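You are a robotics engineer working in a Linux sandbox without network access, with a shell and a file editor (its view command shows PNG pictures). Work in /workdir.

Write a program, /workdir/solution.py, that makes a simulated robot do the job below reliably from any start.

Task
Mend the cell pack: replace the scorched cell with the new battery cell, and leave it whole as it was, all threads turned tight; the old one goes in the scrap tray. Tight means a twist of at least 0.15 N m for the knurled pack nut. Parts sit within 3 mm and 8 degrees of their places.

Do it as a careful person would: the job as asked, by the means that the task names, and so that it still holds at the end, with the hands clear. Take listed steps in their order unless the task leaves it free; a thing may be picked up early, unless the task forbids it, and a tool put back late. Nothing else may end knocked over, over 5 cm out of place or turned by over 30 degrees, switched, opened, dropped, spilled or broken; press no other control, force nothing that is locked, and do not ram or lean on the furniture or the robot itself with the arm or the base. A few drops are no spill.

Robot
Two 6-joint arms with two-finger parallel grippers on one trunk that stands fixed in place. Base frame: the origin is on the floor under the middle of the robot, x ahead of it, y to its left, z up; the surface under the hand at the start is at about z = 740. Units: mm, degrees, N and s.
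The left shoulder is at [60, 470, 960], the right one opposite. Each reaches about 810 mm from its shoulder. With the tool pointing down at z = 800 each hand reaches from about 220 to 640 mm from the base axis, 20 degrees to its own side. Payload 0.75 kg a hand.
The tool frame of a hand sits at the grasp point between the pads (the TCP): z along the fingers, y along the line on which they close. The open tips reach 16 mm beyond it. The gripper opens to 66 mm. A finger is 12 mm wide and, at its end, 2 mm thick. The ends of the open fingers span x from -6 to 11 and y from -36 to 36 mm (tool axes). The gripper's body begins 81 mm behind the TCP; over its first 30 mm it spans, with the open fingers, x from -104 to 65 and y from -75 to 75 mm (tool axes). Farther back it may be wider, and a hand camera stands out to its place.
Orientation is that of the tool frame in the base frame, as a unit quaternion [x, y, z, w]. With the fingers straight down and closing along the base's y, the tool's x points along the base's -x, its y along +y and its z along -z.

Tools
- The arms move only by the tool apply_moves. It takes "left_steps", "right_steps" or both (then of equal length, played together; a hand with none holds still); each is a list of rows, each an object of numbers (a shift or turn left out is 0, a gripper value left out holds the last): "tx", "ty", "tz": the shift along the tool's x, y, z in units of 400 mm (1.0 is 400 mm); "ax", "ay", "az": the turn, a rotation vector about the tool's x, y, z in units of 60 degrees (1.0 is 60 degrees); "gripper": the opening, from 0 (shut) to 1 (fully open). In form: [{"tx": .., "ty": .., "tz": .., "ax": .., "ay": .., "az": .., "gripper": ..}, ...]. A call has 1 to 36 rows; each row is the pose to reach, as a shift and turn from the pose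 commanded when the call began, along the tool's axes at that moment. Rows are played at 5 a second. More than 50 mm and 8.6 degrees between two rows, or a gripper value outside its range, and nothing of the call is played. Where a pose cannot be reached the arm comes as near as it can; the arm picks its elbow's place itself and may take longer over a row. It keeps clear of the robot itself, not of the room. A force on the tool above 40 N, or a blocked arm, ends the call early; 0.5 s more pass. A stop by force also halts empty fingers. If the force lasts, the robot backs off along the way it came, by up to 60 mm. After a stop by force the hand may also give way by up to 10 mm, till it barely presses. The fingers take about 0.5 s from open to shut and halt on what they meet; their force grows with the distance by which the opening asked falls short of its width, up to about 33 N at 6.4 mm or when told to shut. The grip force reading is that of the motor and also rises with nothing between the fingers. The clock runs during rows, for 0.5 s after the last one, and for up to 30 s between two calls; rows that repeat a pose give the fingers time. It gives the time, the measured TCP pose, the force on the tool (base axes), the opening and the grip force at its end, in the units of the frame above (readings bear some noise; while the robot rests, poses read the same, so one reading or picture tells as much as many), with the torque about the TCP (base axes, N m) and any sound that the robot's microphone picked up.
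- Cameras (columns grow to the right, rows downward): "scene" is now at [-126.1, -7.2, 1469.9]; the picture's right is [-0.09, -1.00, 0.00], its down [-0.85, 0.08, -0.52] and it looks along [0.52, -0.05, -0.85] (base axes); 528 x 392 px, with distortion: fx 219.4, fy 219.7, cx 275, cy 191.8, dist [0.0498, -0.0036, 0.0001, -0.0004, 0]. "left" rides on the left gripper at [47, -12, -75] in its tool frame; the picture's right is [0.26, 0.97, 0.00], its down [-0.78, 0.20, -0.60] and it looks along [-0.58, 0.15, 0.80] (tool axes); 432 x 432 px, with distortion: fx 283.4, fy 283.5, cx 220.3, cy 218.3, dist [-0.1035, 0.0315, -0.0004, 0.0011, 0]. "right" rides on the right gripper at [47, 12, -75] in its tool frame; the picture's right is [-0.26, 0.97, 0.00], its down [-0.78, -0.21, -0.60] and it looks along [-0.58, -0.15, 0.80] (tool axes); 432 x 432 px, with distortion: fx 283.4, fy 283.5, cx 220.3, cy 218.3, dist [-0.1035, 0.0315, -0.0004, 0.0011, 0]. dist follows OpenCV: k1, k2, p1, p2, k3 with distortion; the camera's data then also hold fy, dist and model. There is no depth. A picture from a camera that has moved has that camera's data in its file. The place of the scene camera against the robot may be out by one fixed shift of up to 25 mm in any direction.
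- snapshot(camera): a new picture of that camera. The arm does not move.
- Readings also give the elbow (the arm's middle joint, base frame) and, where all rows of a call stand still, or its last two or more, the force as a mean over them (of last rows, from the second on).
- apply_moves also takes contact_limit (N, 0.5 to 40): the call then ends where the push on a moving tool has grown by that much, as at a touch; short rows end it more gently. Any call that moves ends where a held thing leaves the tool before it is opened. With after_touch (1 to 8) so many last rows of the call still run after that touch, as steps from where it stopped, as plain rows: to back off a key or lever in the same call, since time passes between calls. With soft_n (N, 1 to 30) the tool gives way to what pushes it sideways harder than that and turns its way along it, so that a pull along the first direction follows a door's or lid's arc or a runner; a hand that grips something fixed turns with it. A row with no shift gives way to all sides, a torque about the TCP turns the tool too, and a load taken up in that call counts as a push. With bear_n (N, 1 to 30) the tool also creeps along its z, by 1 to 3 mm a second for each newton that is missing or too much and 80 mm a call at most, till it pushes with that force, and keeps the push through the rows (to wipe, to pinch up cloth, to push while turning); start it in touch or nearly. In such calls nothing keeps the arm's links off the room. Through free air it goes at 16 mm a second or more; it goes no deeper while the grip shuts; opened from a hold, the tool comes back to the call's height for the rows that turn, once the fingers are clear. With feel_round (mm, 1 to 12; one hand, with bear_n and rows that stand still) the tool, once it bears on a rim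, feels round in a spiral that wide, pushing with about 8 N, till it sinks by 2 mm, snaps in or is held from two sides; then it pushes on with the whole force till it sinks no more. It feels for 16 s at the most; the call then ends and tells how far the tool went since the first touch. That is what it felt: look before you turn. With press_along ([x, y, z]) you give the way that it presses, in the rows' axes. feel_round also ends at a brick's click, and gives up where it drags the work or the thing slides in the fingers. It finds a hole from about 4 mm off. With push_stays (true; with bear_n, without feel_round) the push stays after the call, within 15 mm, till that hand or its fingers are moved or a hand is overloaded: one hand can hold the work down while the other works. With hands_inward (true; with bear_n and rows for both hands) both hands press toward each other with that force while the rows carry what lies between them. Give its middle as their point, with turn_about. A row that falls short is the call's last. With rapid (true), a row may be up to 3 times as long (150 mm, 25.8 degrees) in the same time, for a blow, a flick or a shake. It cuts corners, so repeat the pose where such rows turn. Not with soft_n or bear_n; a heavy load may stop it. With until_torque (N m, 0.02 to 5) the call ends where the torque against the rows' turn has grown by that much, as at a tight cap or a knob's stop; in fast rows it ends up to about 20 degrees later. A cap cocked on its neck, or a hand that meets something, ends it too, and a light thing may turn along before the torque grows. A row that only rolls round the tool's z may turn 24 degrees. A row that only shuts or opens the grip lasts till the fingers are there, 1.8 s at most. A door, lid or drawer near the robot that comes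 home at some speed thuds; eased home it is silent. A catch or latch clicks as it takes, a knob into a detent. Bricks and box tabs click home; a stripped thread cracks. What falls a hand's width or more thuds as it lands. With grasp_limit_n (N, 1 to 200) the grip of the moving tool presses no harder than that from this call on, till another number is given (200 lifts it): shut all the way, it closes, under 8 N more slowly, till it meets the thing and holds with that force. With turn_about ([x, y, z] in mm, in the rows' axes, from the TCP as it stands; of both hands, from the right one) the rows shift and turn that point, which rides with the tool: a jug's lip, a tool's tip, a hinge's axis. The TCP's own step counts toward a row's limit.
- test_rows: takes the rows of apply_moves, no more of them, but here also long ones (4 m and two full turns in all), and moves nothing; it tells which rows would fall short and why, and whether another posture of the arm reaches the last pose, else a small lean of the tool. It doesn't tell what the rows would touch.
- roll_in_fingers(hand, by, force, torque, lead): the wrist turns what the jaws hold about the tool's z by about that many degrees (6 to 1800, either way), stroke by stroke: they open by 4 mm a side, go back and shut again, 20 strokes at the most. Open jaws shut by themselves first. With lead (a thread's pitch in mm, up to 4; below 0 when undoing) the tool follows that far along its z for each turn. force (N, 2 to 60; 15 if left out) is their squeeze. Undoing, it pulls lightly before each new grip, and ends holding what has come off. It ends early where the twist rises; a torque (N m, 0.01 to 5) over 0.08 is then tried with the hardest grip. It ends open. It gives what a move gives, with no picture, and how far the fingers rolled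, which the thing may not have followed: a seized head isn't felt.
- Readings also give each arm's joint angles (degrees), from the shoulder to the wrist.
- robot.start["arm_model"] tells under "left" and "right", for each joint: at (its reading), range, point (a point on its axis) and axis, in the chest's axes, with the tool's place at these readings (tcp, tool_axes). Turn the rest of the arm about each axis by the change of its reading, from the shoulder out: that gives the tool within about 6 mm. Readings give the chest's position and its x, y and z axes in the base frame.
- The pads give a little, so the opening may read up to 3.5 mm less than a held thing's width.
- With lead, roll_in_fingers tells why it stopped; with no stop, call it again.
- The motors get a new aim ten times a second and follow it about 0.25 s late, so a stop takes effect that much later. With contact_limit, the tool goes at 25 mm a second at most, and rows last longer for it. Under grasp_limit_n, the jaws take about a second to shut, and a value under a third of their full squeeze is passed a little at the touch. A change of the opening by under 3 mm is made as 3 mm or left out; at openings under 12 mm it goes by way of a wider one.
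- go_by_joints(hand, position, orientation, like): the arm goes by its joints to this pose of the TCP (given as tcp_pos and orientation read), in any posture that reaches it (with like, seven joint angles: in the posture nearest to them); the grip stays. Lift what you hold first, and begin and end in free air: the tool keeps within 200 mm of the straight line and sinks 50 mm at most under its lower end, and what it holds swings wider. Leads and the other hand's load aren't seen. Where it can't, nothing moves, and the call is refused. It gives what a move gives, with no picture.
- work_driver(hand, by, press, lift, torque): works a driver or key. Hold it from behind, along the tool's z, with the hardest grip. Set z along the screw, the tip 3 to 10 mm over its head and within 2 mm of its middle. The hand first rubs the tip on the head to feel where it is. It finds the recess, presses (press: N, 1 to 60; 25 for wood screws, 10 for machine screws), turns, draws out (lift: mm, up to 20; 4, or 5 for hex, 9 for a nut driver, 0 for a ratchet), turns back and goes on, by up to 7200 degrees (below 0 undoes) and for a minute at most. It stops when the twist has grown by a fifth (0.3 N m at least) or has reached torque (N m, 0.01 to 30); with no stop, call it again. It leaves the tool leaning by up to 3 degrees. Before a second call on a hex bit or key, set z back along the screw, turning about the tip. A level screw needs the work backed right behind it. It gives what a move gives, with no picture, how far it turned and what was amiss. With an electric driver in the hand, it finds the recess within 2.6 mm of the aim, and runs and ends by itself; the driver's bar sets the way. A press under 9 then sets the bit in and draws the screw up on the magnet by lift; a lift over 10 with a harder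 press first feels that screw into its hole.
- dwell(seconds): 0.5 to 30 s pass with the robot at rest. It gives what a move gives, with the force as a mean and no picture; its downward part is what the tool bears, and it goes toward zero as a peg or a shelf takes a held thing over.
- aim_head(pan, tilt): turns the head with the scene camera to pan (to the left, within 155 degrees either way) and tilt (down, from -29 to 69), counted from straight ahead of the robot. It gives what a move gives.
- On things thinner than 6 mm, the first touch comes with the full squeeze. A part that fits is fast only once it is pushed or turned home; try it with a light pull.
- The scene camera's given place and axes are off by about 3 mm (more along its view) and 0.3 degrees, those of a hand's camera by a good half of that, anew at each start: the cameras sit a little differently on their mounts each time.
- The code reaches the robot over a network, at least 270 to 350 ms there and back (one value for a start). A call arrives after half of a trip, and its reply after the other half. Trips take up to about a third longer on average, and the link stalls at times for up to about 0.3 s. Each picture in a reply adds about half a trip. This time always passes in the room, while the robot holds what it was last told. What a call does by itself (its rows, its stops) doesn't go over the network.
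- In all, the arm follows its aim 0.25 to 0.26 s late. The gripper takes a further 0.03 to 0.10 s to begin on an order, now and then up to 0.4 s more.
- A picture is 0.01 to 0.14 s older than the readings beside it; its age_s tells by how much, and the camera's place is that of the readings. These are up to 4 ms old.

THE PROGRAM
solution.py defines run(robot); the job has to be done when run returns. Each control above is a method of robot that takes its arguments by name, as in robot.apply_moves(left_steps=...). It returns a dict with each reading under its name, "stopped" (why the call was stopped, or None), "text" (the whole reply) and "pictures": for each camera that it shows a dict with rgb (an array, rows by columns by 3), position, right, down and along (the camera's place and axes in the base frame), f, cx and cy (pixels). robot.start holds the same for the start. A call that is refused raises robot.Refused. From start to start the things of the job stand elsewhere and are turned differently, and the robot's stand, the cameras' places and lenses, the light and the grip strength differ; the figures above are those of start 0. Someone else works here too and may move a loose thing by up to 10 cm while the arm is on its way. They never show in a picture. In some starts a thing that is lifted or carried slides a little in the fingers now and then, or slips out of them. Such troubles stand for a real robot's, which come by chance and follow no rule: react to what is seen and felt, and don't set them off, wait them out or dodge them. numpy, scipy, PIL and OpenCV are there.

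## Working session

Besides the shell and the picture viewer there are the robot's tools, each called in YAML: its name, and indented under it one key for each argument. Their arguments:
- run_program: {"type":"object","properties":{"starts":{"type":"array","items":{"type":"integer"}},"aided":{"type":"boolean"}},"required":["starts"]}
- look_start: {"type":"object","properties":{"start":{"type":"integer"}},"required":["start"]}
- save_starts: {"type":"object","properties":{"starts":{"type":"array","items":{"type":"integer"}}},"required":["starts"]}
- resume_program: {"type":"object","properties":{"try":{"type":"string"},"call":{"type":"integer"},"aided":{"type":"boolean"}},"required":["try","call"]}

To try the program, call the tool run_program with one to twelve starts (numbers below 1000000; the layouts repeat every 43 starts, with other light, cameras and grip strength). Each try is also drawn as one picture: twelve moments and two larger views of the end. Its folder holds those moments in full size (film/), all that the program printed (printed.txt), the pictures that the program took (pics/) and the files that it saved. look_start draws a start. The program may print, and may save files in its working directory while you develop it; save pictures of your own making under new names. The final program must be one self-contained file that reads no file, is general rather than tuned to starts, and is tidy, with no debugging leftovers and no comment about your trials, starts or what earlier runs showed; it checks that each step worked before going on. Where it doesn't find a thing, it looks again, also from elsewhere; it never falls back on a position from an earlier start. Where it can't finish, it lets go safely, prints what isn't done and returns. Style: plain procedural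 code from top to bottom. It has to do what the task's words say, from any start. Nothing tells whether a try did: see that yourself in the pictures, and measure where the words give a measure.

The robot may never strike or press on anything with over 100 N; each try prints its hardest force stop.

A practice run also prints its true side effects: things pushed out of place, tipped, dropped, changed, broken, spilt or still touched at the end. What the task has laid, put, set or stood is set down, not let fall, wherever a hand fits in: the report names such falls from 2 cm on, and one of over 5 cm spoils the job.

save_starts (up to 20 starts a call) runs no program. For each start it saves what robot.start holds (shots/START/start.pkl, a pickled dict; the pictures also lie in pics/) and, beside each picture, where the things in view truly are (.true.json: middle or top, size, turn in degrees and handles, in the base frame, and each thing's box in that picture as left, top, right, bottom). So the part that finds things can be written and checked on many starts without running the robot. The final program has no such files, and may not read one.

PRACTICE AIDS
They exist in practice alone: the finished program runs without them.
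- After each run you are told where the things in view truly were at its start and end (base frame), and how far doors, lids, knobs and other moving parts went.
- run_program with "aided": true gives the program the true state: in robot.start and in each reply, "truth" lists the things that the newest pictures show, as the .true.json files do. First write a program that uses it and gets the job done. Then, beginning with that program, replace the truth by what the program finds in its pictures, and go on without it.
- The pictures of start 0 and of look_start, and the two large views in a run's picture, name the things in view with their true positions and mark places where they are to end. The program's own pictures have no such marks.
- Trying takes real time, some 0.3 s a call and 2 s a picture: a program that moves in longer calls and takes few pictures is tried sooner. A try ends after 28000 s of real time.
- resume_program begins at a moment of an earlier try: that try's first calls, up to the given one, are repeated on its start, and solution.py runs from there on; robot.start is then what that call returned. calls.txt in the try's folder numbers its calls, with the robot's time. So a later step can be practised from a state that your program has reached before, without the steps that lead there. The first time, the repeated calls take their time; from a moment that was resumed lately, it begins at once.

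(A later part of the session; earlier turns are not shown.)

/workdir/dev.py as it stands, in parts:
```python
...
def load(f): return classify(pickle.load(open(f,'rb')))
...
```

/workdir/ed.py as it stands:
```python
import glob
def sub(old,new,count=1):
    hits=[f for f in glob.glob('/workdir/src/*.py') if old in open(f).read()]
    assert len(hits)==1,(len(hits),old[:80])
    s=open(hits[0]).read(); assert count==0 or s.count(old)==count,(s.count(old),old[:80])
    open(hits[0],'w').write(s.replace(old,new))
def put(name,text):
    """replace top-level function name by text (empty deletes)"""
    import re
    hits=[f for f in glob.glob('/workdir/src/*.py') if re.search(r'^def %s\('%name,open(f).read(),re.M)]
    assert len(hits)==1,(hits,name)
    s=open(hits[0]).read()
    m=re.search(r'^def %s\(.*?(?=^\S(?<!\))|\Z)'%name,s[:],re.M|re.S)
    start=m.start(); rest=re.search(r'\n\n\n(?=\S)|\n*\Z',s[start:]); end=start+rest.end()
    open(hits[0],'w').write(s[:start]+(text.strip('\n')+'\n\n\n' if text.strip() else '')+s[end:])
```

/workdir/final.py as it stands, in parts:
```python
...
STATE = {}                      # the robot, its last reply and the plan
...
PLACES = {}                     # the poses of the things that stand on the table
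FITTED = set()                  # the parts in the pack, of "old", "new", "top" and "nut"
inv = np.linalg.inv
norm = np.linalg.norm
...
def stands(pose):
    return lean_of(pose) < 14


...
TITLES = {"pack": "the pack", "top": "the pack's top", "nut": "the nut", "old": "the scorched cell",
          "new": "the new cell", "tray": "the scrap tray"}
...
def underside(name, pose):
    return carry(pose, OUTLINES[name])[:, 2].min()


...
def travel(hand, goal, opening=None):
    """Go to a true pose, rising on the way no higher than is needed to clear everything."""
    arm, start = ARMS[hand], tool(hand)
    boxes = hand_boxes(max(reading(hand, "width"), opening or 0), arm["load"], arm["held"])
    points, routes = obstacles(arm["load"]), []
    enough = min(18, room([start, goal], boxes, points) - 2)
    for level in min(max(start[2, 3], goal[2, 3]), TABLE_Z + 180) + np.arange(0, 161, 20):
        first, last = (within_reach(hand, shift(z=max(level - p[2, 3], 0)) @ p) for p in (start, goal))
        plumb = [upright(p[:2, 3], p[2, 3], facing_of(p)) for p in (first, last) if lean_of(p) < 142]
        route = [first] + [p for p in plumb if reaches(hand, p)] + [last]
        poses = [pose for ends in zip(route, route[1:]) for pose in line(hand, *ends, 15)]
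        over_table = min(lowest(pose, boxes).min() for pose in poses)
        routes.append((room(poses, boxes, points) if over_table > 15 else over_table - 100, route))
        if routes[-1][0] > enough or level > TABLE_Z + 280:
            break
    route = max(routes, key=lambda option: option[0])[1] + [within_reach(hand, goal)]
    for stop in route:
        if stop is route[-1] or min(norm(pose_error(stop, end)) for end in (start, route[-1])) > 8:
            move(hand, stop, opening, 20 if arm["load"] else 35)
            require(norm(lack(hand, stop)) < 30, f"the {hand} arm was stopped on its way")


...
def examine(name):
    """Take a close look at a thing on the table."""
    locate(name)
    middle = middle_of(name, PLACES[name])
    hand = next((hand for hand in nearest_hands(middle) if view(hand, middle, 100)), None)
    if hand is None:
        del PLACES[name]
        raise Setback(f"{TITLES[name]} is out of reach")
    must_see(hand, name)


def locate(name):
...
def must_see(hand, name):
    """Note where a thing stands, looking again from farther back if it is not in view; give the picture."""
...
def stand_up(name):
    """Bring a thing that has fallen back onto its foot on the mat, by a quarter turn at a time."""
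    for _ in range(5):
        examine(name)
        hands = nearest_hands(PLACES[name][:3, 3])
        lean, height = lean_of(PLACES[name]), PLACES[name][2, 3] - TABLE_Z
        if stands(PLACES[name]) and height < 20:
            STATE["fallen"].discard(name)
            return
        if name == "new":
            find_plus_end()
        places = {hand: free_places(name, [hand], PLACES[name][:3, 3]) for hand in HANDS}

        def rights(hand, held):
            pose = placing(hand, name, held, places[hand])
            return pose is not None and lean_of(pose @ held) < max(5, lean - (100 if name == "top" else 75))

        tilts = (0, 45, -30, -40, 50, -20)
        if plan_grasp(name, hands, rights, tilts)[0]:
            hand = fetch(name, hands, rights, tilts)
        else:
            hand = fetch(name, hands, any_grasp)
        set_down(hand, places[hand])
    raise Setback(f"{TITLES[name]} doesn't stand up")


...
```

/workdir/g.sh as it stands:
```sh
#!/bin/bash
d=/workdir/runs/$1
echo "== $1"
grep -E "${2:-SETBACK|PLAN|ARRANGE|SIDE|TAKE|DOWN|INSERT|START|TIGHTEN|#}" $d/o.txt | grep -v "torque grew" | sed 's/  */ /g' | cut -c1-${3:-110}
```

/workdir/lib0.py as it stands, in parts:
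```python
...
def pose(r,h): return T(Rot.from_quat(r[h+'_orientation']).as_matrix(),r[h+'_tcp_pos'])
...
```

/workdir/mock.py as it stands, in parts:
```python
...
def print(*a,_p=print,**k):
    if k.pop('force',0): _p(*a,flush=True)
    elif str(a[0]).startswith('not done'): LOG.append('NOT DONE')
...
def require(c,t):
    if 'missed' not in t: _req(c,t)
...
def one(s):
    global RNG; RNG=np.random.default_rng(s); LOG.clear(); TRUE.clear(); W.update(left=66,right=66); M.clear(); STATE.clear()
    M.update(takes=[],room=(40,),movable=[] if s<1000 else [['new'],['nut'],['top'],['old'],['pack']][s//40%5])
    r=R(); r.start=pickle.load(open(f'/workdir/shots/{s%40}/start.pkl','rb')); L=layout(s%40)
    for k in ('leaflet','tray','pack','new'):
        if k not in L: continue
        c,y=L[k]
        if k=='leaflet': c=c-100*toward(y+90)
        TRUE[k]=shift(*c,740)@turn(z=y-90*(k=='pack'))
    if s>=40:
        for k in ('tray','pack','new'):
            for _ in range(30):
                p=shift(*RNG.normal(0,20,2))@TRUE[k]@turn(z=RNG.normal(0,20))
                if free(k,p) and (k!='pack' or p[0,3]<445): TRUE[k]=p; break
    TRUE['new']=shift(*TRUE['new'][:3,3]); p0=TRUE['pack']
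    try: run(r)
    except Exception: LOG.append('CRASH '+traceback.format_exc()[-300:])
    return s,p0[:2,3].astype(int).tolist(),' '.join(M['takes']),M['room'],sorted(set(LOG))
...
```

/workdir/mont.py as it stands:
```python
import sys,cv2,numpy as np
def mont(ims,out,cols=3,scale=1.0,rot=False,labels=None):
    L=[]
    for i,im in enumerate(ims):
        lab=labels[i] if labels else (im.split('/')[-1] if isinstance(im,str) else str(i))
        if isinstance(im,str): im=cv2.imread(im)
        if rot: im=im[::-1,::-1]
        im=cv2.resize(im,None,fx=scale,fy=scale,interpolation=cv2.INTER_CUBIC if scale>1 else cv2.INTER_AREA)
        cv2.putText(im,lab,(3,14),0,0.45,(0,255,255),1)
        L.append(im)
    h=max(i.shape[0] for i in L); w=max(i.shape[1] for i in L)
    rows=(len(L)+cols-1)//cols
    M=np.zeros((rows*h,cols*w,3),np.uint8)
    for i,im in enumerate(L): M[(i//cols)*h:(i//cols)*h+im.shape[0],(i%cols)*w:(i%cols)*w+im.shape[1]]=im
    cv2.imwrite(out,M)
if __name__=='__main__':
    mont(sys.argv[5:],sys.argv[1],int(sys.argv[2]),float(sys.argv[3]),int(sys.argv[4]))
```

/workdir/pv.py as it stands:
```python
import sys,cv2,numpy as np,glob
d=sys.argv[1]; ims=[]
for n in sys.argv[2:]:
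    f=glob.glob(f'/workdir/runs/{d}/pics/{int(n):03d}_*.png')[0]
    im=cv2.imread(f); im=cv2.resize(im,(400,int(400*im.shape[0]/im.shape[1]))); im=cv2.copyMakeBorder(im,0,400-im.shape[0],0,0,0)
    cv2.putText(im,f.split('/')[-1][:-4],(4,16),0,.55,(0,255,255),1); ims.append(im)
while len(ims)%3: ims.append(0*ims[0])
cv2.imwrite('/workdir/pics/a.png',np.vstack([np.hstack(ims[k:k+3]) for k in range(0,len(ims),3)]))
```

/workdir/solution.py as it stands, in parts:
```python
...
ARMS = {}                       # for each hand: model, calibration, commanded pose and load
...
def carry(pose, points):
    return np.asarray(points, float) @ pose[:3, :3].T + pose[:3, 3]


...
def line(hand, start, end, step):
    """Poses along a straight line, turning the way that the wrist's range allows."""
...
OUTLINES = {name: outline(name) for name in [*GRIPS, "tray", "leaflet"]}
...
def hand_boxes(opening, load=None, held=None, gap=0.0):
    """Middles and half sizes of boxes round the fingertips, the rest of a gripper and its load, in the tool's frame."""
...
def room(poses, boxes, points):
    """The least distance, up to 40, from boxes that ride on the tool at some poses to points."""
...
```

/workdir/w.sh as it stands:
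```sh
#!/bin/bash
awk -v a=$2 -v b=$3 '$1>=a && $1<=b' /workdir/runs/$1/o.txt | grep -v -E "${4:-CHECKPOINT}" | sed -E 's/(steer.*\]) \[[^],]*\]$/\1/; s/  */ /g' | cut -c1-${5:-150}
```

View /workdir/pics/a.png

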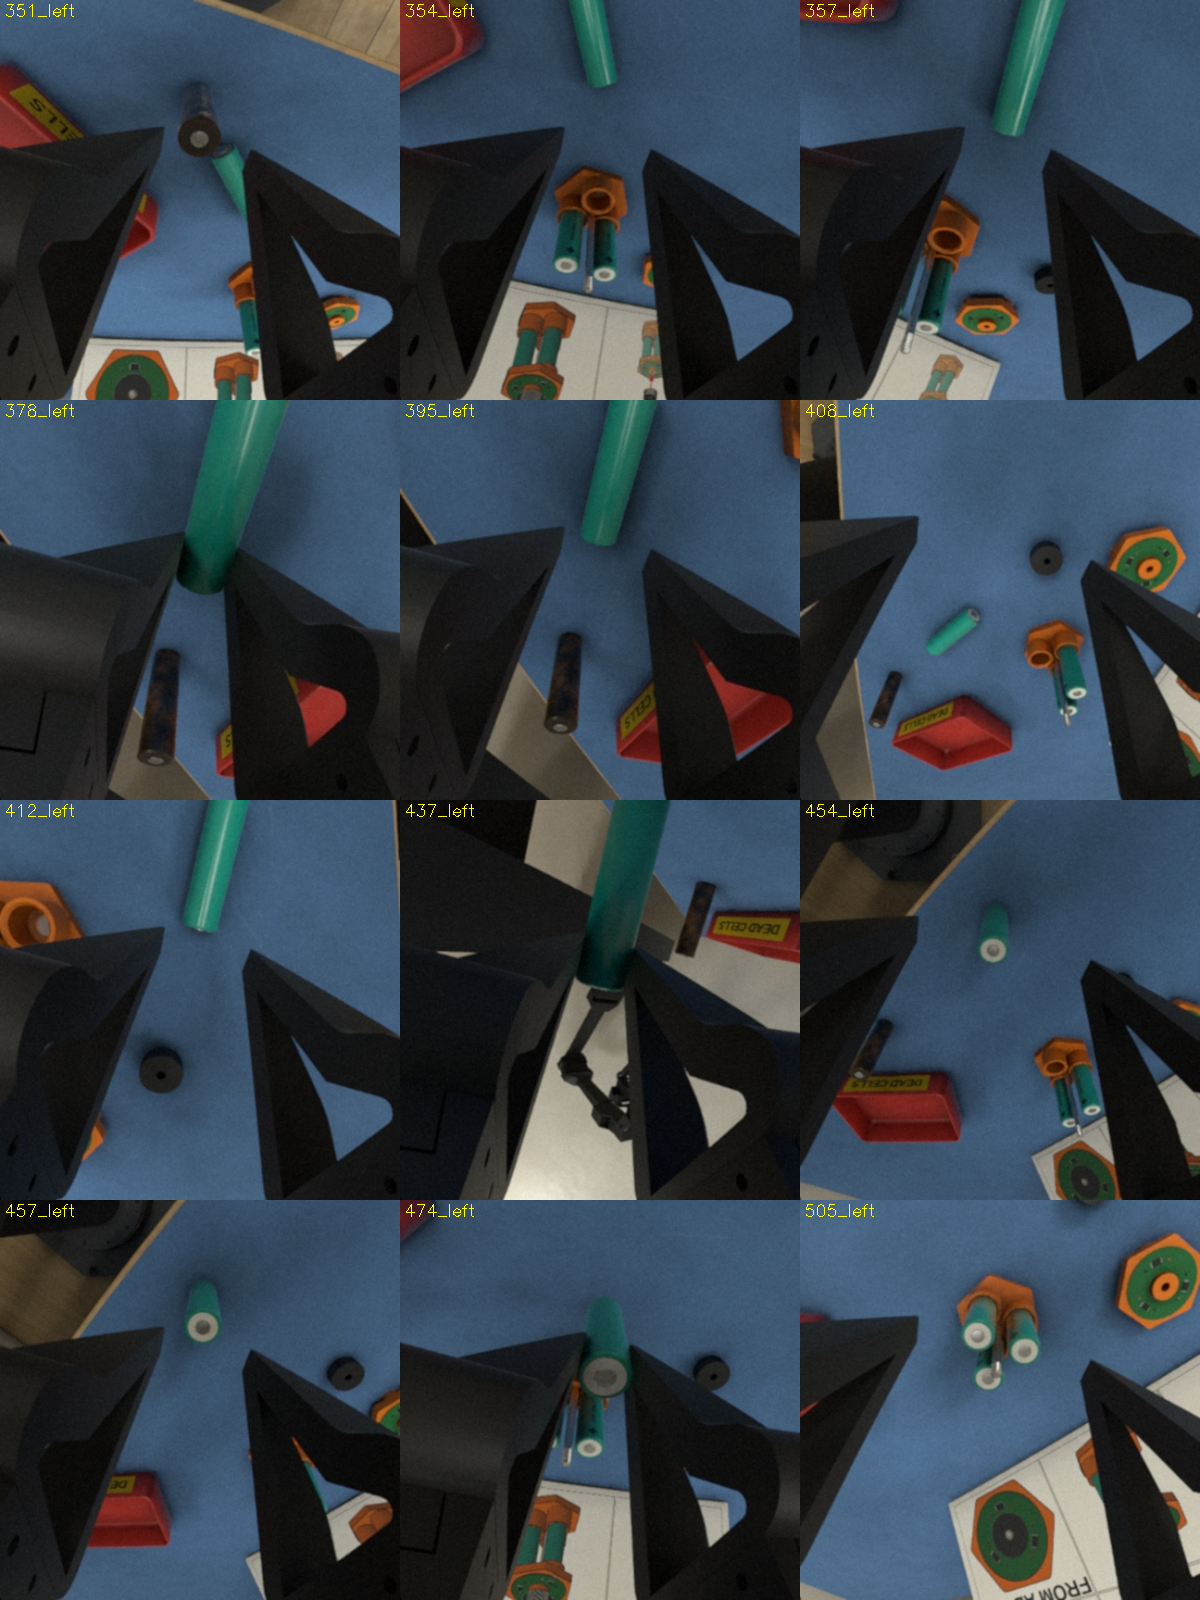

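```bash
cd /workdir && python3 pv.py 053_start42 222 237 254 269 289 305 308 311 334 && python3 - <<'EOF'
import json,glob
for n in (222,237,254,269,289,305,308,311,334):
    f=[g for g in glob.glob(f'/workdir/runs/053_start42/pics/{n}_*.json') if 'true' not in g][0]; d=json.load(open(f)); print(n,[round(v) for v in d['position']],[round(v,2) for v in d['along']])
EOF
sed -n 285,320p runs/053_start42/calls.txt | awk '{printf "%s:%s:%s ", $1,$2,substr($4,1,2)}'
```

```text
222 [398, 69, 925] [0.61, -0.05, -0.79]
237 [390, 109, 861] [0.17, 0.56, -0.81]
254 [389, 113, 879] [0.15, 0.57, -0.8]
269 [402, 71, 961] [0.6, -0.09, -0.79]
289 [517, 207, 858] [-0.44, -0.4, -0.81]
305 [515, 210, 872] [-0.45, -0.38, -0.8]
308 [394, 105, 957] [0.5, -0.34, -0.79]
311 [390, 46, 950] [0.57, 0.21, -0.8]
334 [235, -52, 904] [0.6, 0.12, -0.79]
285:412.1:ap 286:413.3:ap 287:414.5:ap 288:415.7:ap 289:417.1:ap 290:418.3:ap 291:420.7:ap 292:422.1:ap 293:422.4:sn 294:424.0:ap 295:425.2:ap 296:426.4:ap 297:427.4:ap 298:428.5:ap 299:429.4:ap 300:431.1:ap 301:432.7:ap 302:433.9:ap 303:435.1:ap 304:436.3:ap 305:437.5:ap 306:438.7:ap 307:439.9:ap 308:441.0:ap 309:441.2:sn 310:442.7:ap 311:444.3:ap 312:444.6:sn 313:447.2:ap 314:448.4:ap 315:448.6:sn 316:449.9:ap 317:451.1:ap 318:452.4:ap 319:453.6:ap 320:454.6:ap 
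```

View /workdir/pics/a.png

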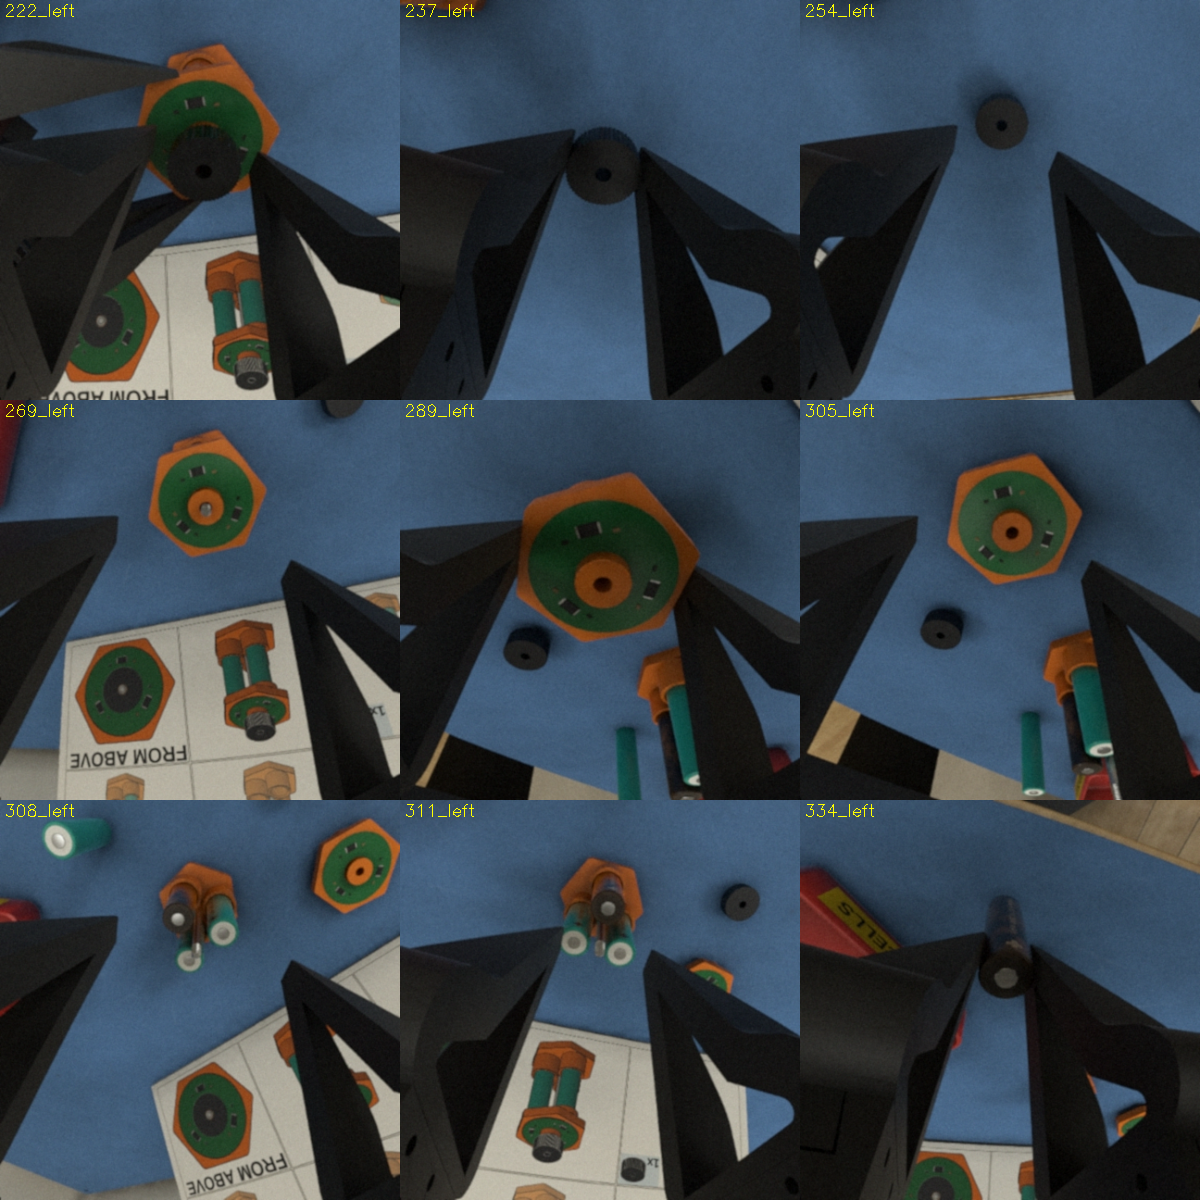

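save_starts:
  starts: [40,41,42]

```text
shots/40: start.pkl, pics/000_scene.true.json, pics/000_right.true.json, pics/000_left.true.json
shots/41: start.pkl, pics/000_scene.true.json, pics/000_right.true.json, pics/000_left.true.json
shots/42: start.pkl, pics/000_scene.true.json, pics/000_right.true.json, pics/000_left.true.json
```

```bash
cd /workdir && cp solution.py final_053.py && rm -rf src_v6 && cp -r src src_v6 && grep -l FALLEN runs/04[4-9]*/o.txt runs/05*/o.txt; sed -i 's/s%40/s%43/g; s/if s>=40:/if s>=43:/' mock.py && cat > x14.py <<'EOF'
src=open('/workdir/mock.py').read().split("if __name__=='__main__':")[0]
exec(src)
_move=move
def move(h,goal,opening=None,step=30.):
    a=ARMS[h]
    if a['load']=='old' and M['step']==3:
        P=line(h,a['aim'],goal,4); me=np.vstack([carry(p@a['held'],OUTLINES['old']) for p in P])
        print((a['aim']@a['held'])[:3,3],'->',(goal@a['held'])[:3,3],'box room',round(room(P,hand_boxes(W[h],'old',a['held']),carry(TRUE['new'],OUTLINES['new'])),1),force=1)
    return _move(h,goal,opening,step)
print(one(42),force=1)
EOF
python3 x14.py
```

```text
[426.83  62.33 778.  ] -> [392.37  56.25 793.  ] box room 13.8
[392.37  56.25 793.  ] -> [392.37  56.25 813.  ] box room 13.8
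[392.37  56.25 813.  ] -> [260. -40. 813.] box room 8.0
[260. -40. 813.] -> [260. -40. 762.] box room 40.0
[260. -40. 762.] -> [260. -40. 758.] box room 40.0
[260. -40. 758.] -> [260. -40. 740.] box room 40.0
(42, [442, 65], 'l:top l:old l:new l:top l:nut r:old', (3, 'hand', 1, 'left', ['take_off_nut', 'unscrew', 'roll']), [])
```

```bash
cd /workdir && cat > x15.py <<'EOF'
src=open('/workdir/mock.py').read().split("if __name__=='__main__':")[0]
exec(src)
_move=move
def move(h,goal,opening=None,step=30.):
    a=ARMS[h]; P=line(h,a['aim'],goal,8); d=norm(goal[:2,3]-a['aim'][:2,3])
    if a['load']=='old':
        z=np.array([underside('old',p@a['held'])-740 for p in P]); M.setdefault('z',[]).extend(z)
    if d>8:
        for n in ('new','old'):
            if n in TRUE and n!=a['load'] and n not in FITTED:
                r=room(P,hand_boxes(max(W[h],opening or 0),a['load'],a['held']),carry(TRUE[n],OUTLINES[n]))
                if r<13 and norm(carry(inv(goal),carry(TRUE[n],[0,0,55]))[:2])>8: M.setdefault('close',[]).append((round(r),n,M['step'],a['load'],[f.name for f in traceback.extract_stack()][-4:-1]))
    return _move(h,goal,opening,step)
def two(s):
    r=one(s); return s,M.get('z',[]),M.get('close',[]),'NOT DONE' in r[4]
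from multiprocessing import Pool
Z=[];n=0;k=0
for s,z,c,f in Pool(2).imap(two,eval(sys.argv[1])):
    Z+=list(z); n+=f
    if c:
        k+=1
        if k<=14: print(s,sorted(c,key=lambda x:x[0])[0],force=1)
print('close',k,'failed',n,'mean z',np.mean(Z).round(1),'over50',np.mean(np.array(Z)>50).round(2),'len',len(Z),force=1)
EOF
python3 x15.py "range(0,86)"; python3 - <<'EOF'
from ed import *
sub('''    """Go to a true pose, rising on the way no higher than is needed to clear everything."""
''','''    """Go to a true pose, rising on the way no higher than is needed to clear everything.

    Only close to its ends may the way leave less room than the arm can sag.
    """
''')
sub('''    enough = min(18, room([start, goal], boxes, points) - 2)
''','''    narrows = [(end[:2, 3], room([end], boxes, points) - 2) for end in (start, goal)]

    def spare(pose):
        return room([pose], boxes, points) - min(20, *(free + norm(pose[:2, 3] - xy) / 2 for xy, free in narrows))

''')
sub("routes.append((room(poses, boxes, points) if over_table > 15 else over_table - 100, route))","routes.append((min(map(spare, poses)) if over_table > 15 else over_table - 100, route))")
sub("if routes[-1][0] > enough or level","if routes[-1][0] > 0 or level")
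sub('''        must_see(hand, name)
        before, now =''','''        must_see(hand, name)
        require(stands(PLACES[name]) or not stands(planned), f"{TITLES[name]} has fallen over")
        before, now =''')
sub('''by a quarter turn at a time."""
''','''by a quarter turn at a time."""
    STATE["fallen"].add(name)
''')
EOF
echo after; python3 x14.py; python3 x15.py "range(0,86)"
```

```text
42 (8, 'new', 3, 'old', ['park', 'set_down', 'travel'])
54 (9, 'new', 3, 'old', ['take_out_old', 'set_down', 'travel'])
65 (8, 'new', 3, 'old', ['park', 'set_down', 'travel'])
85 (8, 'new', 3, 'old', ['park', 'set_down', 'travel'])
close 4 failed 0 mean z 64.9 over50 0.75 len 6295
after
[426.83  62.33 778.  ] -> [392.37  56.25 793.  ] box room 13.8
[392.37  56.25 793.  ] -> [392.37  56.25 833.  ] box room 13.8
[392.37  56.25 833.  ] -> [260. -40. 833.] box room 28.0
[260. -40. 833.] -> [260. -40. 762.] box room 40.0
[260. -40. 762.] -> [260. -40. 758.] box room 40.0
[260. -40. 758.] -> [260. -40. 740.] box room 40.0
(42, [442, 65], 'l:top l:old l:new l:top l:nut r:old', (3, 'hand', 1, 'left', ['take_off_nut', 'unscrew', 'roll']), [])
close 0 failed 0 mean z 75.2 over50 0.77 len 6837
```

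```bash
cd /workdir && ls runs/053_start42/pics | grep -c true; python3 mock.py "list(range(0,86))+list(range(1000,1100))" | tail -12 | cut -c1-230; python3 build.py; echo "import sys; sys.path.insert(0,'/workdir'); exec(open('/workdir/dev.py').read())" > solution.py
```

```text
0
8 [381, 106] l:pack l:top l:new l:old l:new l:top l:nut l:old (-4, 'deck', 3, 'left', ['set_down', 'travel', 'move']) []
18 [287, 95] l:top r:new l:old l:new l:top l:nut l:old (-2, 'tray', 6, 'right', ['persist', 'put_on_nut', 'hold_pack']) []
33 [359, 23] l:top r:old l:new l:top l:nut r:nut r:old  ['swing leaflet 20']
48 [326, 239] l:pack l:top l:old l:new l:top l:nut l:old (-2, 'tray', 6, 'right', ['persist', 'put_on_nut', 'hold_pack']) []
62 [394, 44] l:pack l:new l:top l:old l:new l:top l:nut r:old (-1, 'deck', 6, 'right', ['clear_hands', 'release_pack', 'back_off']) []
1008 [435, 15] l:pack l:top l:old l:new l:top l:nut r:old (-2, 'tray', 6, 'right', ['persist', 'put_on_nut', 'hold_pack']) []
1031 [440, 28] l:pack l:new l:top l:old <new@4 [257 180]> l:new l:top l:nut l:old (-4, 'deck', 6, 'right', ['clear_hands', 'release_pack', 'back_off']) []
1037 [330, 264] l:pack l:top l:old l:new l:top l:nut l:old (-2, 'tray', 6, 'right', ['persist', 'put_on_nut', 'hold_pack']) []
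1093 [331, 61] l:top <top@2 [247 236]> r:new l:old l:new l:top l:nut r:old (-2, 'tray', 6, 'right', ['persist', 'put_on_nut', 'hold_pack']) []
1095 [299, 44] l:top r:old l:new <top@5 [472 -31]> r:top l:top l:nut  ["no hand can get at the pack's top"]
1097 [429, 74] l:pack l:new l:top l:old l:new l:top l:nut l:old (-5, 'deck', 1, 'right', ['take_off_nut', 'release_pack', 'back_off']) []
failed 0 of 186 takes 6.32258064516129
lines 2040 False
unused {'run'}
unused in any_grasp {'_held', '_hand'}
```

run_program:
  starts: [85,83,84,95,96,97,98,99,100,101,102,108]

```text
start 85: the program ran to its end; ended at 1060 s after 729 calls; force stops 0; side effects: none; picture: runs/055_start85/film.png
truly, at the start (base frame, mm): cell pack base middle [442.0, 65.0, 787.0], turned -80.0 degrees; battery cell middle [452.0, 53.0, 780.0], turned -80.0 degrees; battery cell middle [448.0, 80.0, 780.0], turned -80.0 degrees; battery cell middle [365.0, 33.0, 772.0], turned -37.0 degrees; cell pack top middle [442.0, 65.0, 817.0], turned -80.0 degrees; knurled pack nut middle [442.0, 65.0, 834.0], turned -80.0 degrees; scorched cell middle [427.0, 63.0, 780.0], turned -80.0 degrees; scrap top [371.0, -132.0, 744.0], turned -129.0 degrees; scrap tray middle [371.0, -132.0, 757.0], turned -129.0 degrees; leaflet middle [674.0, 107.0, 873.0], turned -80.0 degrees
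truly, at the end (base frame, mm): cell pack base middle [444.0, 70.0, 787.0], turned -77.0 degrees; battery cell middle [455.0, 59.0, 781.0], turned -76.0 degrees; battery cell middle [429.0, 66.0, 780.0], turned 94.0 degrees; cell pack top middle [445.0, 70.0, 817.0], turned -75.0 degrees; knurled pack nut middle [444.0, 70.0, 834.0], turned 44.0 degrees; scorched cell middle [372.0, -128.0, 776.0], turned 158.0 degrees; scrap top [371.0, -132.0, 744.0], turned -129.0 degrees; scrap tray middle [371.0, -132.0, 757.0], turned -129.0 degrees
the nut bears a twist of 0.27 N m
the pack is mended

start 83: the program ran to its end; ended at 972 s after 625 calls; force stops 0; side effects: none; picture: runs/055_start83/film.png
truly, at the start (base frame, mm): cell pack base middle [406.0, -54.0, 787.0], turned -31.0 degrees; battery cell middle [399.0, -41.0, 780.0], turned -31.0 degrees; battery cell middle [327.0, -65.0, 772.0], turned 171.0 degrees; cell pack top middle [406.0, -54.0, 817.0], turned -31.0 degrees; knurled pack nut middle [406.0, -54.0, 834.0], turned -31.0 degrees; scorched cell middle [398.0, -68.0, 780.0], turned -31.0 degrees; scrap top [394.0, -211.0, 744.0], turned -121.0 degrees; scrap tray middle [394.0, -211.0, 757.0], turned -121.0 degrees; leaflet middle [603.0, -91.0, 873.0], turned -91.0 degrees
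truly, at the end (base frame, mm): cell pack base middle [410.0, -60.0, 787.0], turned -32.0 degrees; battery cell middle [426.0, -60.0, 780.0], turned -30.0 degrees; battery cell middle [403.0, -46.0, 780.0], turned -30.0 degrees; battery cell middle [402.0, -73.0, 780.0], turned 50.0 degrees; cell pack top middle [410.0, -60.0, 817.0], turned -31.0 degrees; knurled pack nut middle [410.0, -60.0, 834.0], turned -61.0 degrees; scorched cell middle [401.0, -207.0, 776.0], turned -31.0 degrees; scrap top [394.0, -211.0, 744.0], turned -121.0 degrees; scrap tray middle [394.0, -211.0, 757.0], turned -121.0 degrees
the nut bears a twist of 0.42 N m
the pack is mended

start 84: the program ran to its end; ended at 1000 s after 686 calls; force stops 0; side effects: none; picture: runs/055_start84/film.png
truly, at the start (base frame, mm): cell pack base middle [470.0, -55.0, 787.0], turned -138.0 degrees; battery cell middle [465.0, -70.0, 780.0], turned -139.0 degrees; battery cell middle [452.0, 60.0, 772.0], turned -28.0 degrees; cell pack top middle [470.0, -55.0, 817.0], turned -138.0 degrees; knurled pack nut middle [470.0, -55.0, 834.0], turned -138.0 degrees; scorched cell middle [460.0, -43.0, 780.0], turned -139.0 degrees; scrap top [313.0, -186.0, 744.0], turned -83.0 degrees; scrap tray middle [313.0, -186.0, 757.0], turned -83.0 degrees; leaflet middle [698.0, -124.0, 873.0], turned -79.0 degrees
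truly, at the end (base frame, mm): cell pack base middle [476.0, -74.0, 787.0], turned -137.0 degrees; battery cell middle [472.0, -89.0, 780.0], turned -140.0 degrees; battery cell middle [491.0, -71.0, 780.0], turned -138.0 degrees; battery cell middle [465.0, -63.0, 780.0], turned -35.0 degrees; cell pack top middle [476.0, -74.0, 817.0], turned -136.0 degrees; knurled pack nut middle [476.0, -74.0, 834.0], turned -45.0 degrees; scorched cell middle [306.0, -181.0, 776.0], turned -132.0 degrees; scrap top [313.0, -186.0, 744.0], turned -83.0 degrees; scrap tray middle [313.0, -186.0, 757.0], turned -83.0 degrees
the nut bears a twist of 0.33 N m
the pack is mended

start 95: the program ran to its end; ended at 923 s after 633 calls; force stops 0; side effects: none; picture: runs/055_start95/film.png
truly, at the start (base frame, mm): cell pack base middle [263.0, 119.0, 787.0], turned -79.0 degrees; battery cell middle [414.0, 282.0, 772.0], turned -125.0 degrees; cell pack top middle [263.0, 119.0, 817.0], turned -79.0 degrees; knurled pack nut middle [263.0, 119.0, 834.0], turned -79.0 degrees; scorched cell middle [248.0, 116.0, 780.0], turned -79.0 degrees; scrap top [360.0, -12.0, 744.0], turned -80.0 degrees; scrap tray middle [360.0, -12.0, 757.0], turned -80.0 degrees; leaflet middle [638.0, 89.0, 873.0], turned -98.0 degrees
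truly, at the end (base frame, mm): cell pack base middle [271.0, 117.0, 787.0], turned -92.0 degrees; battery cell middle [278.0, 104.0, 780.0], turned -95.0 degrees; battery cell middle [256.0, 117.0, 780.0], turned 55.0 degrees; cell pack top middle [271.0, 117.0, 817.0], turned -90.0 degrees; knurled pack nut middle [271.0, 117.0, 834.0], turned 42.0 degrees; scorched cell middle [391.0, -27.0, 776.0], turned 69.0 degrees; scrap top [360.0, -12.0, 744.0], turned -80.0 degrees; scrap tray middle [360.0, -12.0, 757.0], turned -80.0 degrees
the nut bears a twist of 0.33 N m
the pack is mended

start 96: the program ran to its end; ended at 892 s after 629 calls; force stops 0; side effects: none; picture: runs/055_start96/film.png
truly, at the start (base frame, mm): cell pack base middle [461.0, -108.0, 787.0], turned -121.0 degrees; battery cell middle [460.0, -123.0, 780.0], turned -121.0 degrees; battery cell middle [376.0, -144.0, 772.0], turned 104.0 degrees; cell pack top middle [460.0, -108.0, 817.0], turned -121.0 degrees; knurled pack nut middle [461.0, -108.0, 834.0], turned -121.0 degrees; scorched cell middle [447.0, -100.0, 780.0], turned -121.0 degrees; scrap top [347.0, -280.0, 744.0], turned -87.0 degrees; scrap tray middle [347.0, -280.0, 757.0], turned -87.0 degrees; leaflet middle [671.0, -80.0, 873.0], turned -96.0 degrees
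truly, at the end (base frame, mm): cell pack base middle [468.0, -110.0, 787.0], turned -119.0 degrees; battery cell middle [468.0, -126.0, 780.0], turned -122.0 degrees; battery cell middle [481.0, -102.0, 780.0], turned -122.0 degrees; battery cell middle [454.0, -103.0, 780.0], turned 60.0 degrees; cell pack top middle [468.0, -110.0, 817.0], turned -118.0 degrees; knurled pack nut middle [468.0, -110.0, 834.0], turned 31.0 degrees; scorched cell middle [357.0, -274.0, 776.0], turned -95.0 degrees; scrap top [347.0, -280.0, 744.0], turned -87.0 degrees; scrap tray middle [347.0, -280.0, 757.0], turned -87.0 degrees
the pack was moved during the calibration
the nut bears a twist of 0.44 N m
the pack is mended

start 97: the program ran to its end; ended at 956 s after 670 calls; force stops 0; side effects: none; picture: runs/055_start97/film.png
truly, at the start (base frame, mm): cell pack base middle [264.0, -3.0, 787.0], turned -57.0 degrees; battery cell middle [266.0, 67.0, 772.0], turned -51.0 degrees; cell pack top middle [264.0, -3.0, 817.0], turned -57.0 degrees; knurled pack nut middle [264.0, -3.0, 834.0], turned -57.0 degrees; scorched cell middle [251.0, -11.0, 780.0], turned -57.0 degrees; scrap top [353.0, -183.0, 744.0], turned -109.0 degrees; scrap tray middle [353.0, -183.0, 757.0], turned -109.0 degrees; leaflet middle [656.0, 42.0, 873.0], turned -82.0 degrees
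truly, at the end (base frame, mm): cell pack base middle [269.0, -9.0, 787.0], turned -58.0 degrees; battery cell middle [283.0, -16.0, 780.0], turned -62.0 degrees; battery cell middle [268.0, 6.0, 780.0], turned -58.0 degrees; battery cell middle [256.0, -18.0, 780.0], turned -90.0 degrees; cell pack top middle [269.0, -9.0, 817.0], turned -56.0 degrees; knurled pack nut middle [269.0, -9.0, 834.0], turned -102.0 degrees; scorched cell middle [356.0, -181.0, 776.0], turned -65.0 degrees; scrap top [353.0, -183.0, 744.0], turned -109.0 degrees; scrap tray middle [353.0, -183.0, 757.0], turned -109.0 degrees
the nut bears a twist of 0.35 N m
the pack is mended

start 98: the program ran to its end; ended at 1061 s after 736 calls; force stops 0; side effects: none; picture: runs/055_start98/film.png
truly, at the start (base frame, mm): cell pack base middle [312.0, 217.0, 787.0], turned -67.0 degrees; battery cell middle [324.0, 207.0, 780.0], turned -67.0 degrees; battery cell middle [204.0, 78.0, 772.0], turned -43.0 degrees; cell pack top middle [312.0, 217.0, 817.0], turned -67.0 degrees; knurled pack nut middle [312.0, 217.0, 834.0], turned -67.0 degrees; scorched cell middle [297.0, 210.0, 780.0], turned -67.0 degrees; scrap top [286.0, -30.0, 744.0], turned -170.0 degrees; scrap tray middle [286.0, -30.0, 757.0], turned -170.0 degrees; leaflet middle [598.0, 115.0, 873.0], turned -86.0 degrees
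truly, at the end (base frame, mm): cell pack base middle [342.0, 203.0, 787.0], turned -84.0 degrees; battery cell middle [351.0, 191.0, 780.0], turned -85.0 degrees; battery cell middle [327.0, 201.0, 780.0], turned -37.0 degrees; cell pack top middle [342.0, 203.0, 817.0], turned -82.0 degrees; knurled pack nut middle [342.0, 203.0, 834.0], turned -37.0 degrees; scorched cell middle [271.0, -26.0, 776.0], turned -101.0 degrees; scrap top [286.0, -30.0, 744.0], turned -170.0 degrees; scrap tray middle [286.0, -30.0, 757.0], turned -170.0 degrees
the pack is not where it was
the nut bears a twist of 0.32 N m
the pack is mended

start 99: the program ran to its end; ended at 1026 s after 706 calls; force stops 0; side effects: none; picture: runs/055_start99/film.png
truly, at the start (base frame, mm): cell pack base middle [409.0, -46.0, 787.0], turned -160.0 degrees; battery cell middle [399.0, -58.0, 780.0], turned -160.0 degrees; battery cell middle [425.0, -49.0, 780.0], turned -160.0 degrees; battery cell middle [440.0, 33.0, 772.0], turned 71.0 degrees; cell pack top middle [409.0, -46.0, 817.0], turned -160.0 degrees; knurled pack nut middle [409.0, -46.0, 834.0], turned -160.0 degrees; scorched cell middle [404.0, -31.0, 780.0], turned -160.0 degrees; scrap top [398.0, -252.0, 744.0], turned -111.0 degrees; leaflet middle [645.0, -64.0, 873.0], turned -98.0 degrees; scrap tray middle [398.0, -252.0, 757.0], turned -111.0 degrees
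truly, at the end (base frame, mm): cell pack base middle [417.0, -50.0, 787.0], turned -166.0 degrees; battery cell middle [406.0, -61.0, 780.0], turned -167.0 degrees; battery cell middle [432.0, -54.0, 780.0], turned -168.0 degrees; battery cell middle [413.0, -35.0, 780.0], turned 57.0 degrees; cell pack top middle [417.0, -50.0, 817.0], turned -164.0 degrees; knurled pack nut middle [417.0, -50.0, 834.0], turned -29.0 degrees; scorched cell middle [394.0, -246.0, 776.0], turned -157.0 degrees; scrap top [398.0, -252.0, 744.0], turned -111.0 degrees; scrap tray middle [398.0, -252.0, 757.0], turned -111.0 degrees
the nut bears a twist of 0.32 N m
the pack is mended

start 100: the program ran to its end; ended at 1048 s after 708 calls; force stops 0; side effects: none; picture: runs/055_start100/film.png
truly, at the start (base frame, mm): cell pack base middle [291.0, -24.0, 787.0], turned -59.0 degrees; battery cell middle [291.0, -8.0, 780.0], turned -59.0 degrees; battery cell middle [362.0, 164.0, 772.0], turned -72.0 degrees; cell pack top middle [291.0, -24.0, 817.0], turned -59.0 degrees; knurled pack nut middle [291.0, -24.0, 834.0], turned -59.0 degrees; scrap top [477.0, 45.0, 744.0], turned -42.0 degrees; scrap tray middle [477.0, 45.0, 757.0], turned -42.0 degrees; leaflet middle [694.0, 53.0, 873.0], turned -86.0 degrees
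truly, at the end (base frame, mm): cell pack base middle [299.0, -24.0, 787.0], turned -58.0 degrees; battery cell middle [298.0, -8.0, 780.0], turned -57.0 degrees; cell pack top middle [299.0, -24.0, 817.0], turned -56.0 degrees; knurled pack nut middle [299.0, -24.0, 834.0], turned 35.0 degrees; scorched cell middle [475.0, 42.0, 776.0], turned -75.0 degrees; scrap top [477.0, 45.0, 744.0], turned -42.0 degrees
the nut bears a twist of 0.37 N m
the pack is mended

start 101: the program ran to its end; ended at 874 s after 592 calls; force stops 0; side effects: none; picture: runs/055_start101/film.png
truly, at the start (base frame, mm): cell pack base middle [436.0, -118.0, 787.0], turned -132.0 degrees; battery cell middle [432.0, -133.0, 780.0], turned -132.0 degrees; battery cell middle [314.0, -110.0, 772.0], turned -17.0 degrees; cell pack top middle [436.0, -118.0, 817.0], turned -132.0 degrees; knurled pack nut middle [436.0, -118.0, 834.0], turned -132.0 degrees; scorched cell middle [424.0, -107.0, 780.0], turned -132.0 degrees; scrap top [317.0, -301.0, 744.0], turned -89.0 degrees; scrap tray middle [317.0, -301.0, 757.0], turned -89.0 degrees; leaflet middle [674.0, 22.0, 873.0], turned -110.0 degrees
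truly, at the end (base frame, mm): cell pack base middle [441.0, -121.0, 787.0], turned -134.0 degrees; battery cell middle [437.0, -136.0, 780.0], turned -136.0 degrees; battery cell middle [456.0, -116.0, 780.0], turned -132.0 degrees; battery cell middle [430.0, -110.0, 780.0], turned -44.0 degrees; cell pack top middle [441.0, -121.0, 817.0], turned -133.0 degrees; knurled pack nut middle [441.0, -121.0, 834.0], turned 117.0 degrees; scorched cell middle [318.0, -299.0, 776.0], turned -121.0 degrees; scrap top [317.0, -301.0, 744.0], turned -89.0 degrees; scrap tray middle [317.0, -301.0, 757.0], turned -89.0 degrees
the nut bears a twist of 0.26 N m
the pack is mended

start 102: the program ran to its end; ended at 966 s after 667 calls; force stops 0; side effects: none; picture: runs/055_start102/film.png
truly, at the start (base frame, mm): cell pack base middle [430.0, 77.0, 787.0], turned -148.0 degrees; battery cell middle [423.0, 63.0, 780.0], turned -148.0 degrees; battery cell middle [321.0, -26.0, 772.0], turned 135.0 degrees; cell pack top middle [430.0, 77.0, 817.0], turned -148.0 degrees; knurled pack nut middle [430.0, 77.0, 834.0], turned -148.0 degrees; scorched cell middle [422.0, 90.0, 780.0], turned -148.0 degrees; scrap top [383.0, -225.0, 744.0], turned -75.0 degrees; scrap tray middle [383.0, -225.0, 757.0], turned -75.0 degrees; leaflet middle [615.0, -85.0, 873.0], turned -89.0 degrees
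truly, at the end (base frame, mm): cell pack base middle [439.0, 78.0, 787.0], turned -146.0 degrees; battery cell middle [433.0, 65.0, 780.0], turned -148.0 degrees; battery cell middle [455.0, 80.0, 780.0], turned -147.0 degrees; battery cell middle [431.0, 91.0, 780.0], turned 143.0 degrees; cell pack top middle [440.0, 79.0, 817.0], turned -145.0 degrees; knurled pack nut middle [440.0, 79.0, 834.0], turned -102.0 degrees; scorched cell middle [377.0, -218.0, 776.0], turned -147.0 degrees; scrap top [383.0, -225.0, 744.0], turned -75.0 degrees; scrap tray middle [383.0, -225.0, 757.0], turned -75.0 degrees
the nut bears a twist of 0.29 N m
the pack is mended

start 108: the program ran to its end; ended at 1088 s after 756 calls; force stops 0; side effects: none; picture: runs/055_start108/film.png
truly, at the start (base frame, mm): cell pack base middle [438.0, 67.0, 787.0], turned -37.0 degrees; battery cell middle [432.0, 81.0, 780.0], turned -37.0 degrees; battery cell middle [368.0, 66.0, 772.0], turned -169.0 degrees; cell pack top middle [438.0, 67.0, 817.0], turned -37.0 degrees; knurled pack nut middle [438.0, 67.0, 834.0], turned -37.0 degrees; scorched cell middle [429.0, 54.0, 780.0], turned -37.0 degrees; scrap top [422.0, -91.0, 744.0], turned 176.0 degrees; scrap tray middle [422.0, -91.0, 757.0], turned 176.0 degrees; leaflet middle [634.0, -57.0, 873.0], turned -86.0 degrees
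truly, at the end (base frame, mm): cell pack base middle [444.0, 49.0, 787.0], turned -34.0 degrees; battery cell middle [437.0, 63.0, 780.0], turned -34.0 degrees; battery cell middle [436.0, 36.0, 780.0], turned 81.0 degrees; cell pack top middle [444.0, 49.0, 817.0], turned -32.0 degrees; knurled pack nut middle [444.0, 49.0, 834.0], turned 148.0 degrees; scorched cell middle [414.0, -93.0, 776.0], turned -55.0 degrees; scrap top [422.0, -91.0, 744.0], turned 176.0 degrees; scrap tray middle [422.0, -91.0, 757.0], turned 176.0 degrees
the nut bears a twist of 0.33 N m
the pack is mended
```

```bash
cd /workdir; cp final.py solution.py; grep -l FALLEN runs/055*/o.txt; grep -h "#" runs/055_*/o.txt | sed -E 's/^[0-9.]+ +# [0-9]+ //; s/[0-9.]+/N/g' | sort | uniq -c | sort -rn | cut -c1-200 | head -5; grep -E " fit (new|old|nut|top) " runs/055*/o.txt | awk '$(NF-2)>14 && $(NF-1)=="True"' | cut -c1-110 | head; echo; grep -c INSERT runs/055*/o.txt | sed 's/.*start//; s/.o.txt//' | tr '\n' ' '; echo; ./w.sh 055_start96 0 130 "steer|shove|pic|mount|fit|CHECK" 130 | head -50; echo; ./g.sh 055_start98 "SETBACK|ARRANGE|PLAN|SIDE|TAKE.*pack|DOWN.*pack"
```

```text
      6 apply_moves ['stopped in row N (right hand): the torque grew by the amount asked; the commanded pose is now the measured one']
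      5 apply_moves ['stopped in row N (left hand): the torque grew by the amount asked; the commanded pose is now the measured one']

100:2 101:2 102:2 108:3 83:2 84:2 85:2 95:2 96:2 97:2 98:2 99:3 
0.0 STEP 0 find the things {}
4.5 spot leaflet 568.38 -55.75 -96.0 1.0
4.5 spot leaflet 550.0 -236.88 -28.0 0.83
4.5 spot leaflet 686.5 -110.0 -161.5 0.79
4.5 spot tray 342.57 -267.0 92.95 1.0
4.5 spot pack 460.38 -93.75 0.0 0.62
4.5 spot new 374.88 -133.88 0.0 0.93
9.7 calibrate left [ 0.01 -0.07 -0.06 -1.9 -1.8 -0.33 0. -0. -0. 18.22 -2.9 -0.3 ] 0.01
14.4 calibrate left [-0. -0.06 -0.06 -1.73 -1.96 -0.34 -0. 0. -0. -0.08 -1.2 0.01] 0.01
19.9 calibrate left [-0. -0.06 -0.04 -1.7 -1.96 -0.6 -0.17 0.22 0. -0.13 -0.26 -0.32] 0.11
23.6 calibrate left [-0. 0.21 -0.56 -1.11 -1.69 -2.1 0.04 0.24 0.05 -1.84 -1.83 -1.45] 0.28
25.6 calibrate left [-0. 0.24 -0.6 -1.09 -1.72 -2.21 0.06 0.09 0.06 0.03 -0.42 -0.2 ] 0.26
33.8 calibrate right [-0.01 -0.1 -0.06 2.76 -0.63 0.12 -0. -0. -0. -9.02 18.18 -0.39] 0.01
37.9 calibrate right [-0. -0.08 -0.06 2.77 -1.2 0.02 0. -0. -0. 2.31 2.52 0.11] 0.01
43.7 calibrate right [ 0. -0.07 -0.04 2.42 -1.21 5. -0.05 -0.41 -0. 0.44 -2.9 -4.97] 0.21
46.8 calibrate right [-0. -0.08 -0.04 2.49 -1.07 3.93 -0.03 -0.3 -0.01 -0.95 0.03 1.03] 0.33
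51.6 spot pack 452.75 -98.5 0.0 0.64
51.6 SETBACK the pack was moved during the calibration
51.6 spot tray 342.81 -267.56 92.81 1.0
51.6 spot pack 452.75 -98.5 0.0 0.65
51.6 spot new 374.88 -133.88 0.0 0.94
56.8 calibrate left [ 0.01 -0.05 -0.05 -1.88 -1.95 -0.31 0. -0. 0. 3.72 4.14 1.8 ] 0.01
61.5 calibrate left [-0. -0.05 -0.05 -1.73 -1.97 -0.34 0. -0. 0. -0.49 -0.57 -0.02] 0.01
67.0 calibrate left [-0. -0.05 -0.06 -1.78 -1.96 -0.44 -0.13 0.02 0. 0.05 0.04 -0.15] 0.09
69.7 calibrate left [-0. 0.26 -0.64 -1.16 -1.67 -1.95 0.03 0.24 0.06 -1.9 -1.98 -1.37] 0.3
72.7 calibrate left [-0. 0.27 -0.64 -1.2 -1.72 -1.95 -0.03 0.09 0.05 0.05 -0.26 -0.02] 0.29
80.9 calibrate right [-0. -0.11 -0.07 2.89 -0.78 0.14 -0. -0. -0. -4.06 0.52 3.72] 0.01
85.0 calibrate right [ 0. -0.12 -0.07 2.81 -0.83 0.01 -0. 0. -0. 0.55 -0.07 0.15] 0.01
90.7 calibrate right [ 0. -0.08 -0.06 2.55 -0.94 5.18 -0.01 -0.46 -0. 0.19 -2.29 -5.05] 0.27
93.8 calibrate right [-0. -0.16 0.07 2.64 -0.96 4.16 0.02 -0.33 -0.01 -0.89 0.07 1.03] 0.35
98.5 spot pack 452.69 -98.62 0.0 0.65
98.5 join [-13.86 5.6 0. ] [-0.53 -1.32]
98.5 spot tray 355.92 -276.69 93.46 1.0
98.5 spot pack 466.19 -108.38 0.0 0.65
98.5 spot new 387.44 -143.44 0.0 0.94
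98.5 STEP 1 take the nut off {'leaflet': (581, -65, 740, -96), 'tray': (355, -276, 740, 93), 'new': (388, -143, 740, 0), 'pack': (
98.5 ARRANGE [0. 0. 0. 0. 0. 0.]
98.5 PLAN 1.99 right 299.4 -108.27 51.73 []
103.7 SWING left [-0.25 0.28 0.75 0.68 0.67 -0.65] 26.93
105.8 SWING left [-0.19 0.26 0.89 -0.84 0.55 0.7 ] -33.65
107.5 SIDE [-1.1 -0.67 0.43 0. 0. -0.61] [ 51. 40.2 92.7 -30.1 -13.6 28.2]
120.8 press [ 0.07 -0.87 -1.12 0.19 0.92 -0.23] [-5.0, 7.7, 4.5]
121.8 press [-0.36 -1.21 -1.13 0.35 1.15 0.03] [-5.0, 8.8, 5.6]
122.8 press [-0.01 -1.22 -2.22 0.36 1.51 0.01] [-6.5, 8.8, 7.0]

== 055_start98
57.5 ARRANGE [ 0. 0. 0. 0. 0. -12.]
74.8 TAKE left pack 54.1 [2.94 0.1 7.84]
90.2 DOWN left pack [ 8.39 -7.46 0.22 -1.09 -1.52 0.18]
100.7 PLAN 6.0 left 100.65 -15.52 114.48 []
112.3 SIDE [-0.63 0.87 -1.06 0. 0. -0.51] [ 53.7 51. 69.9 -93.6 -41.4 75.8]
424.7 SETBACK the pack is not where it was
667.8 PLAN 4.0 left 96.68 -24.08 115.92 []
683.5 SIDE [-0.09 0.68 -1.41 0. 0. -0.58] [ 51.8 49.5 73.1 -90.5 -39.2 73.4]
```

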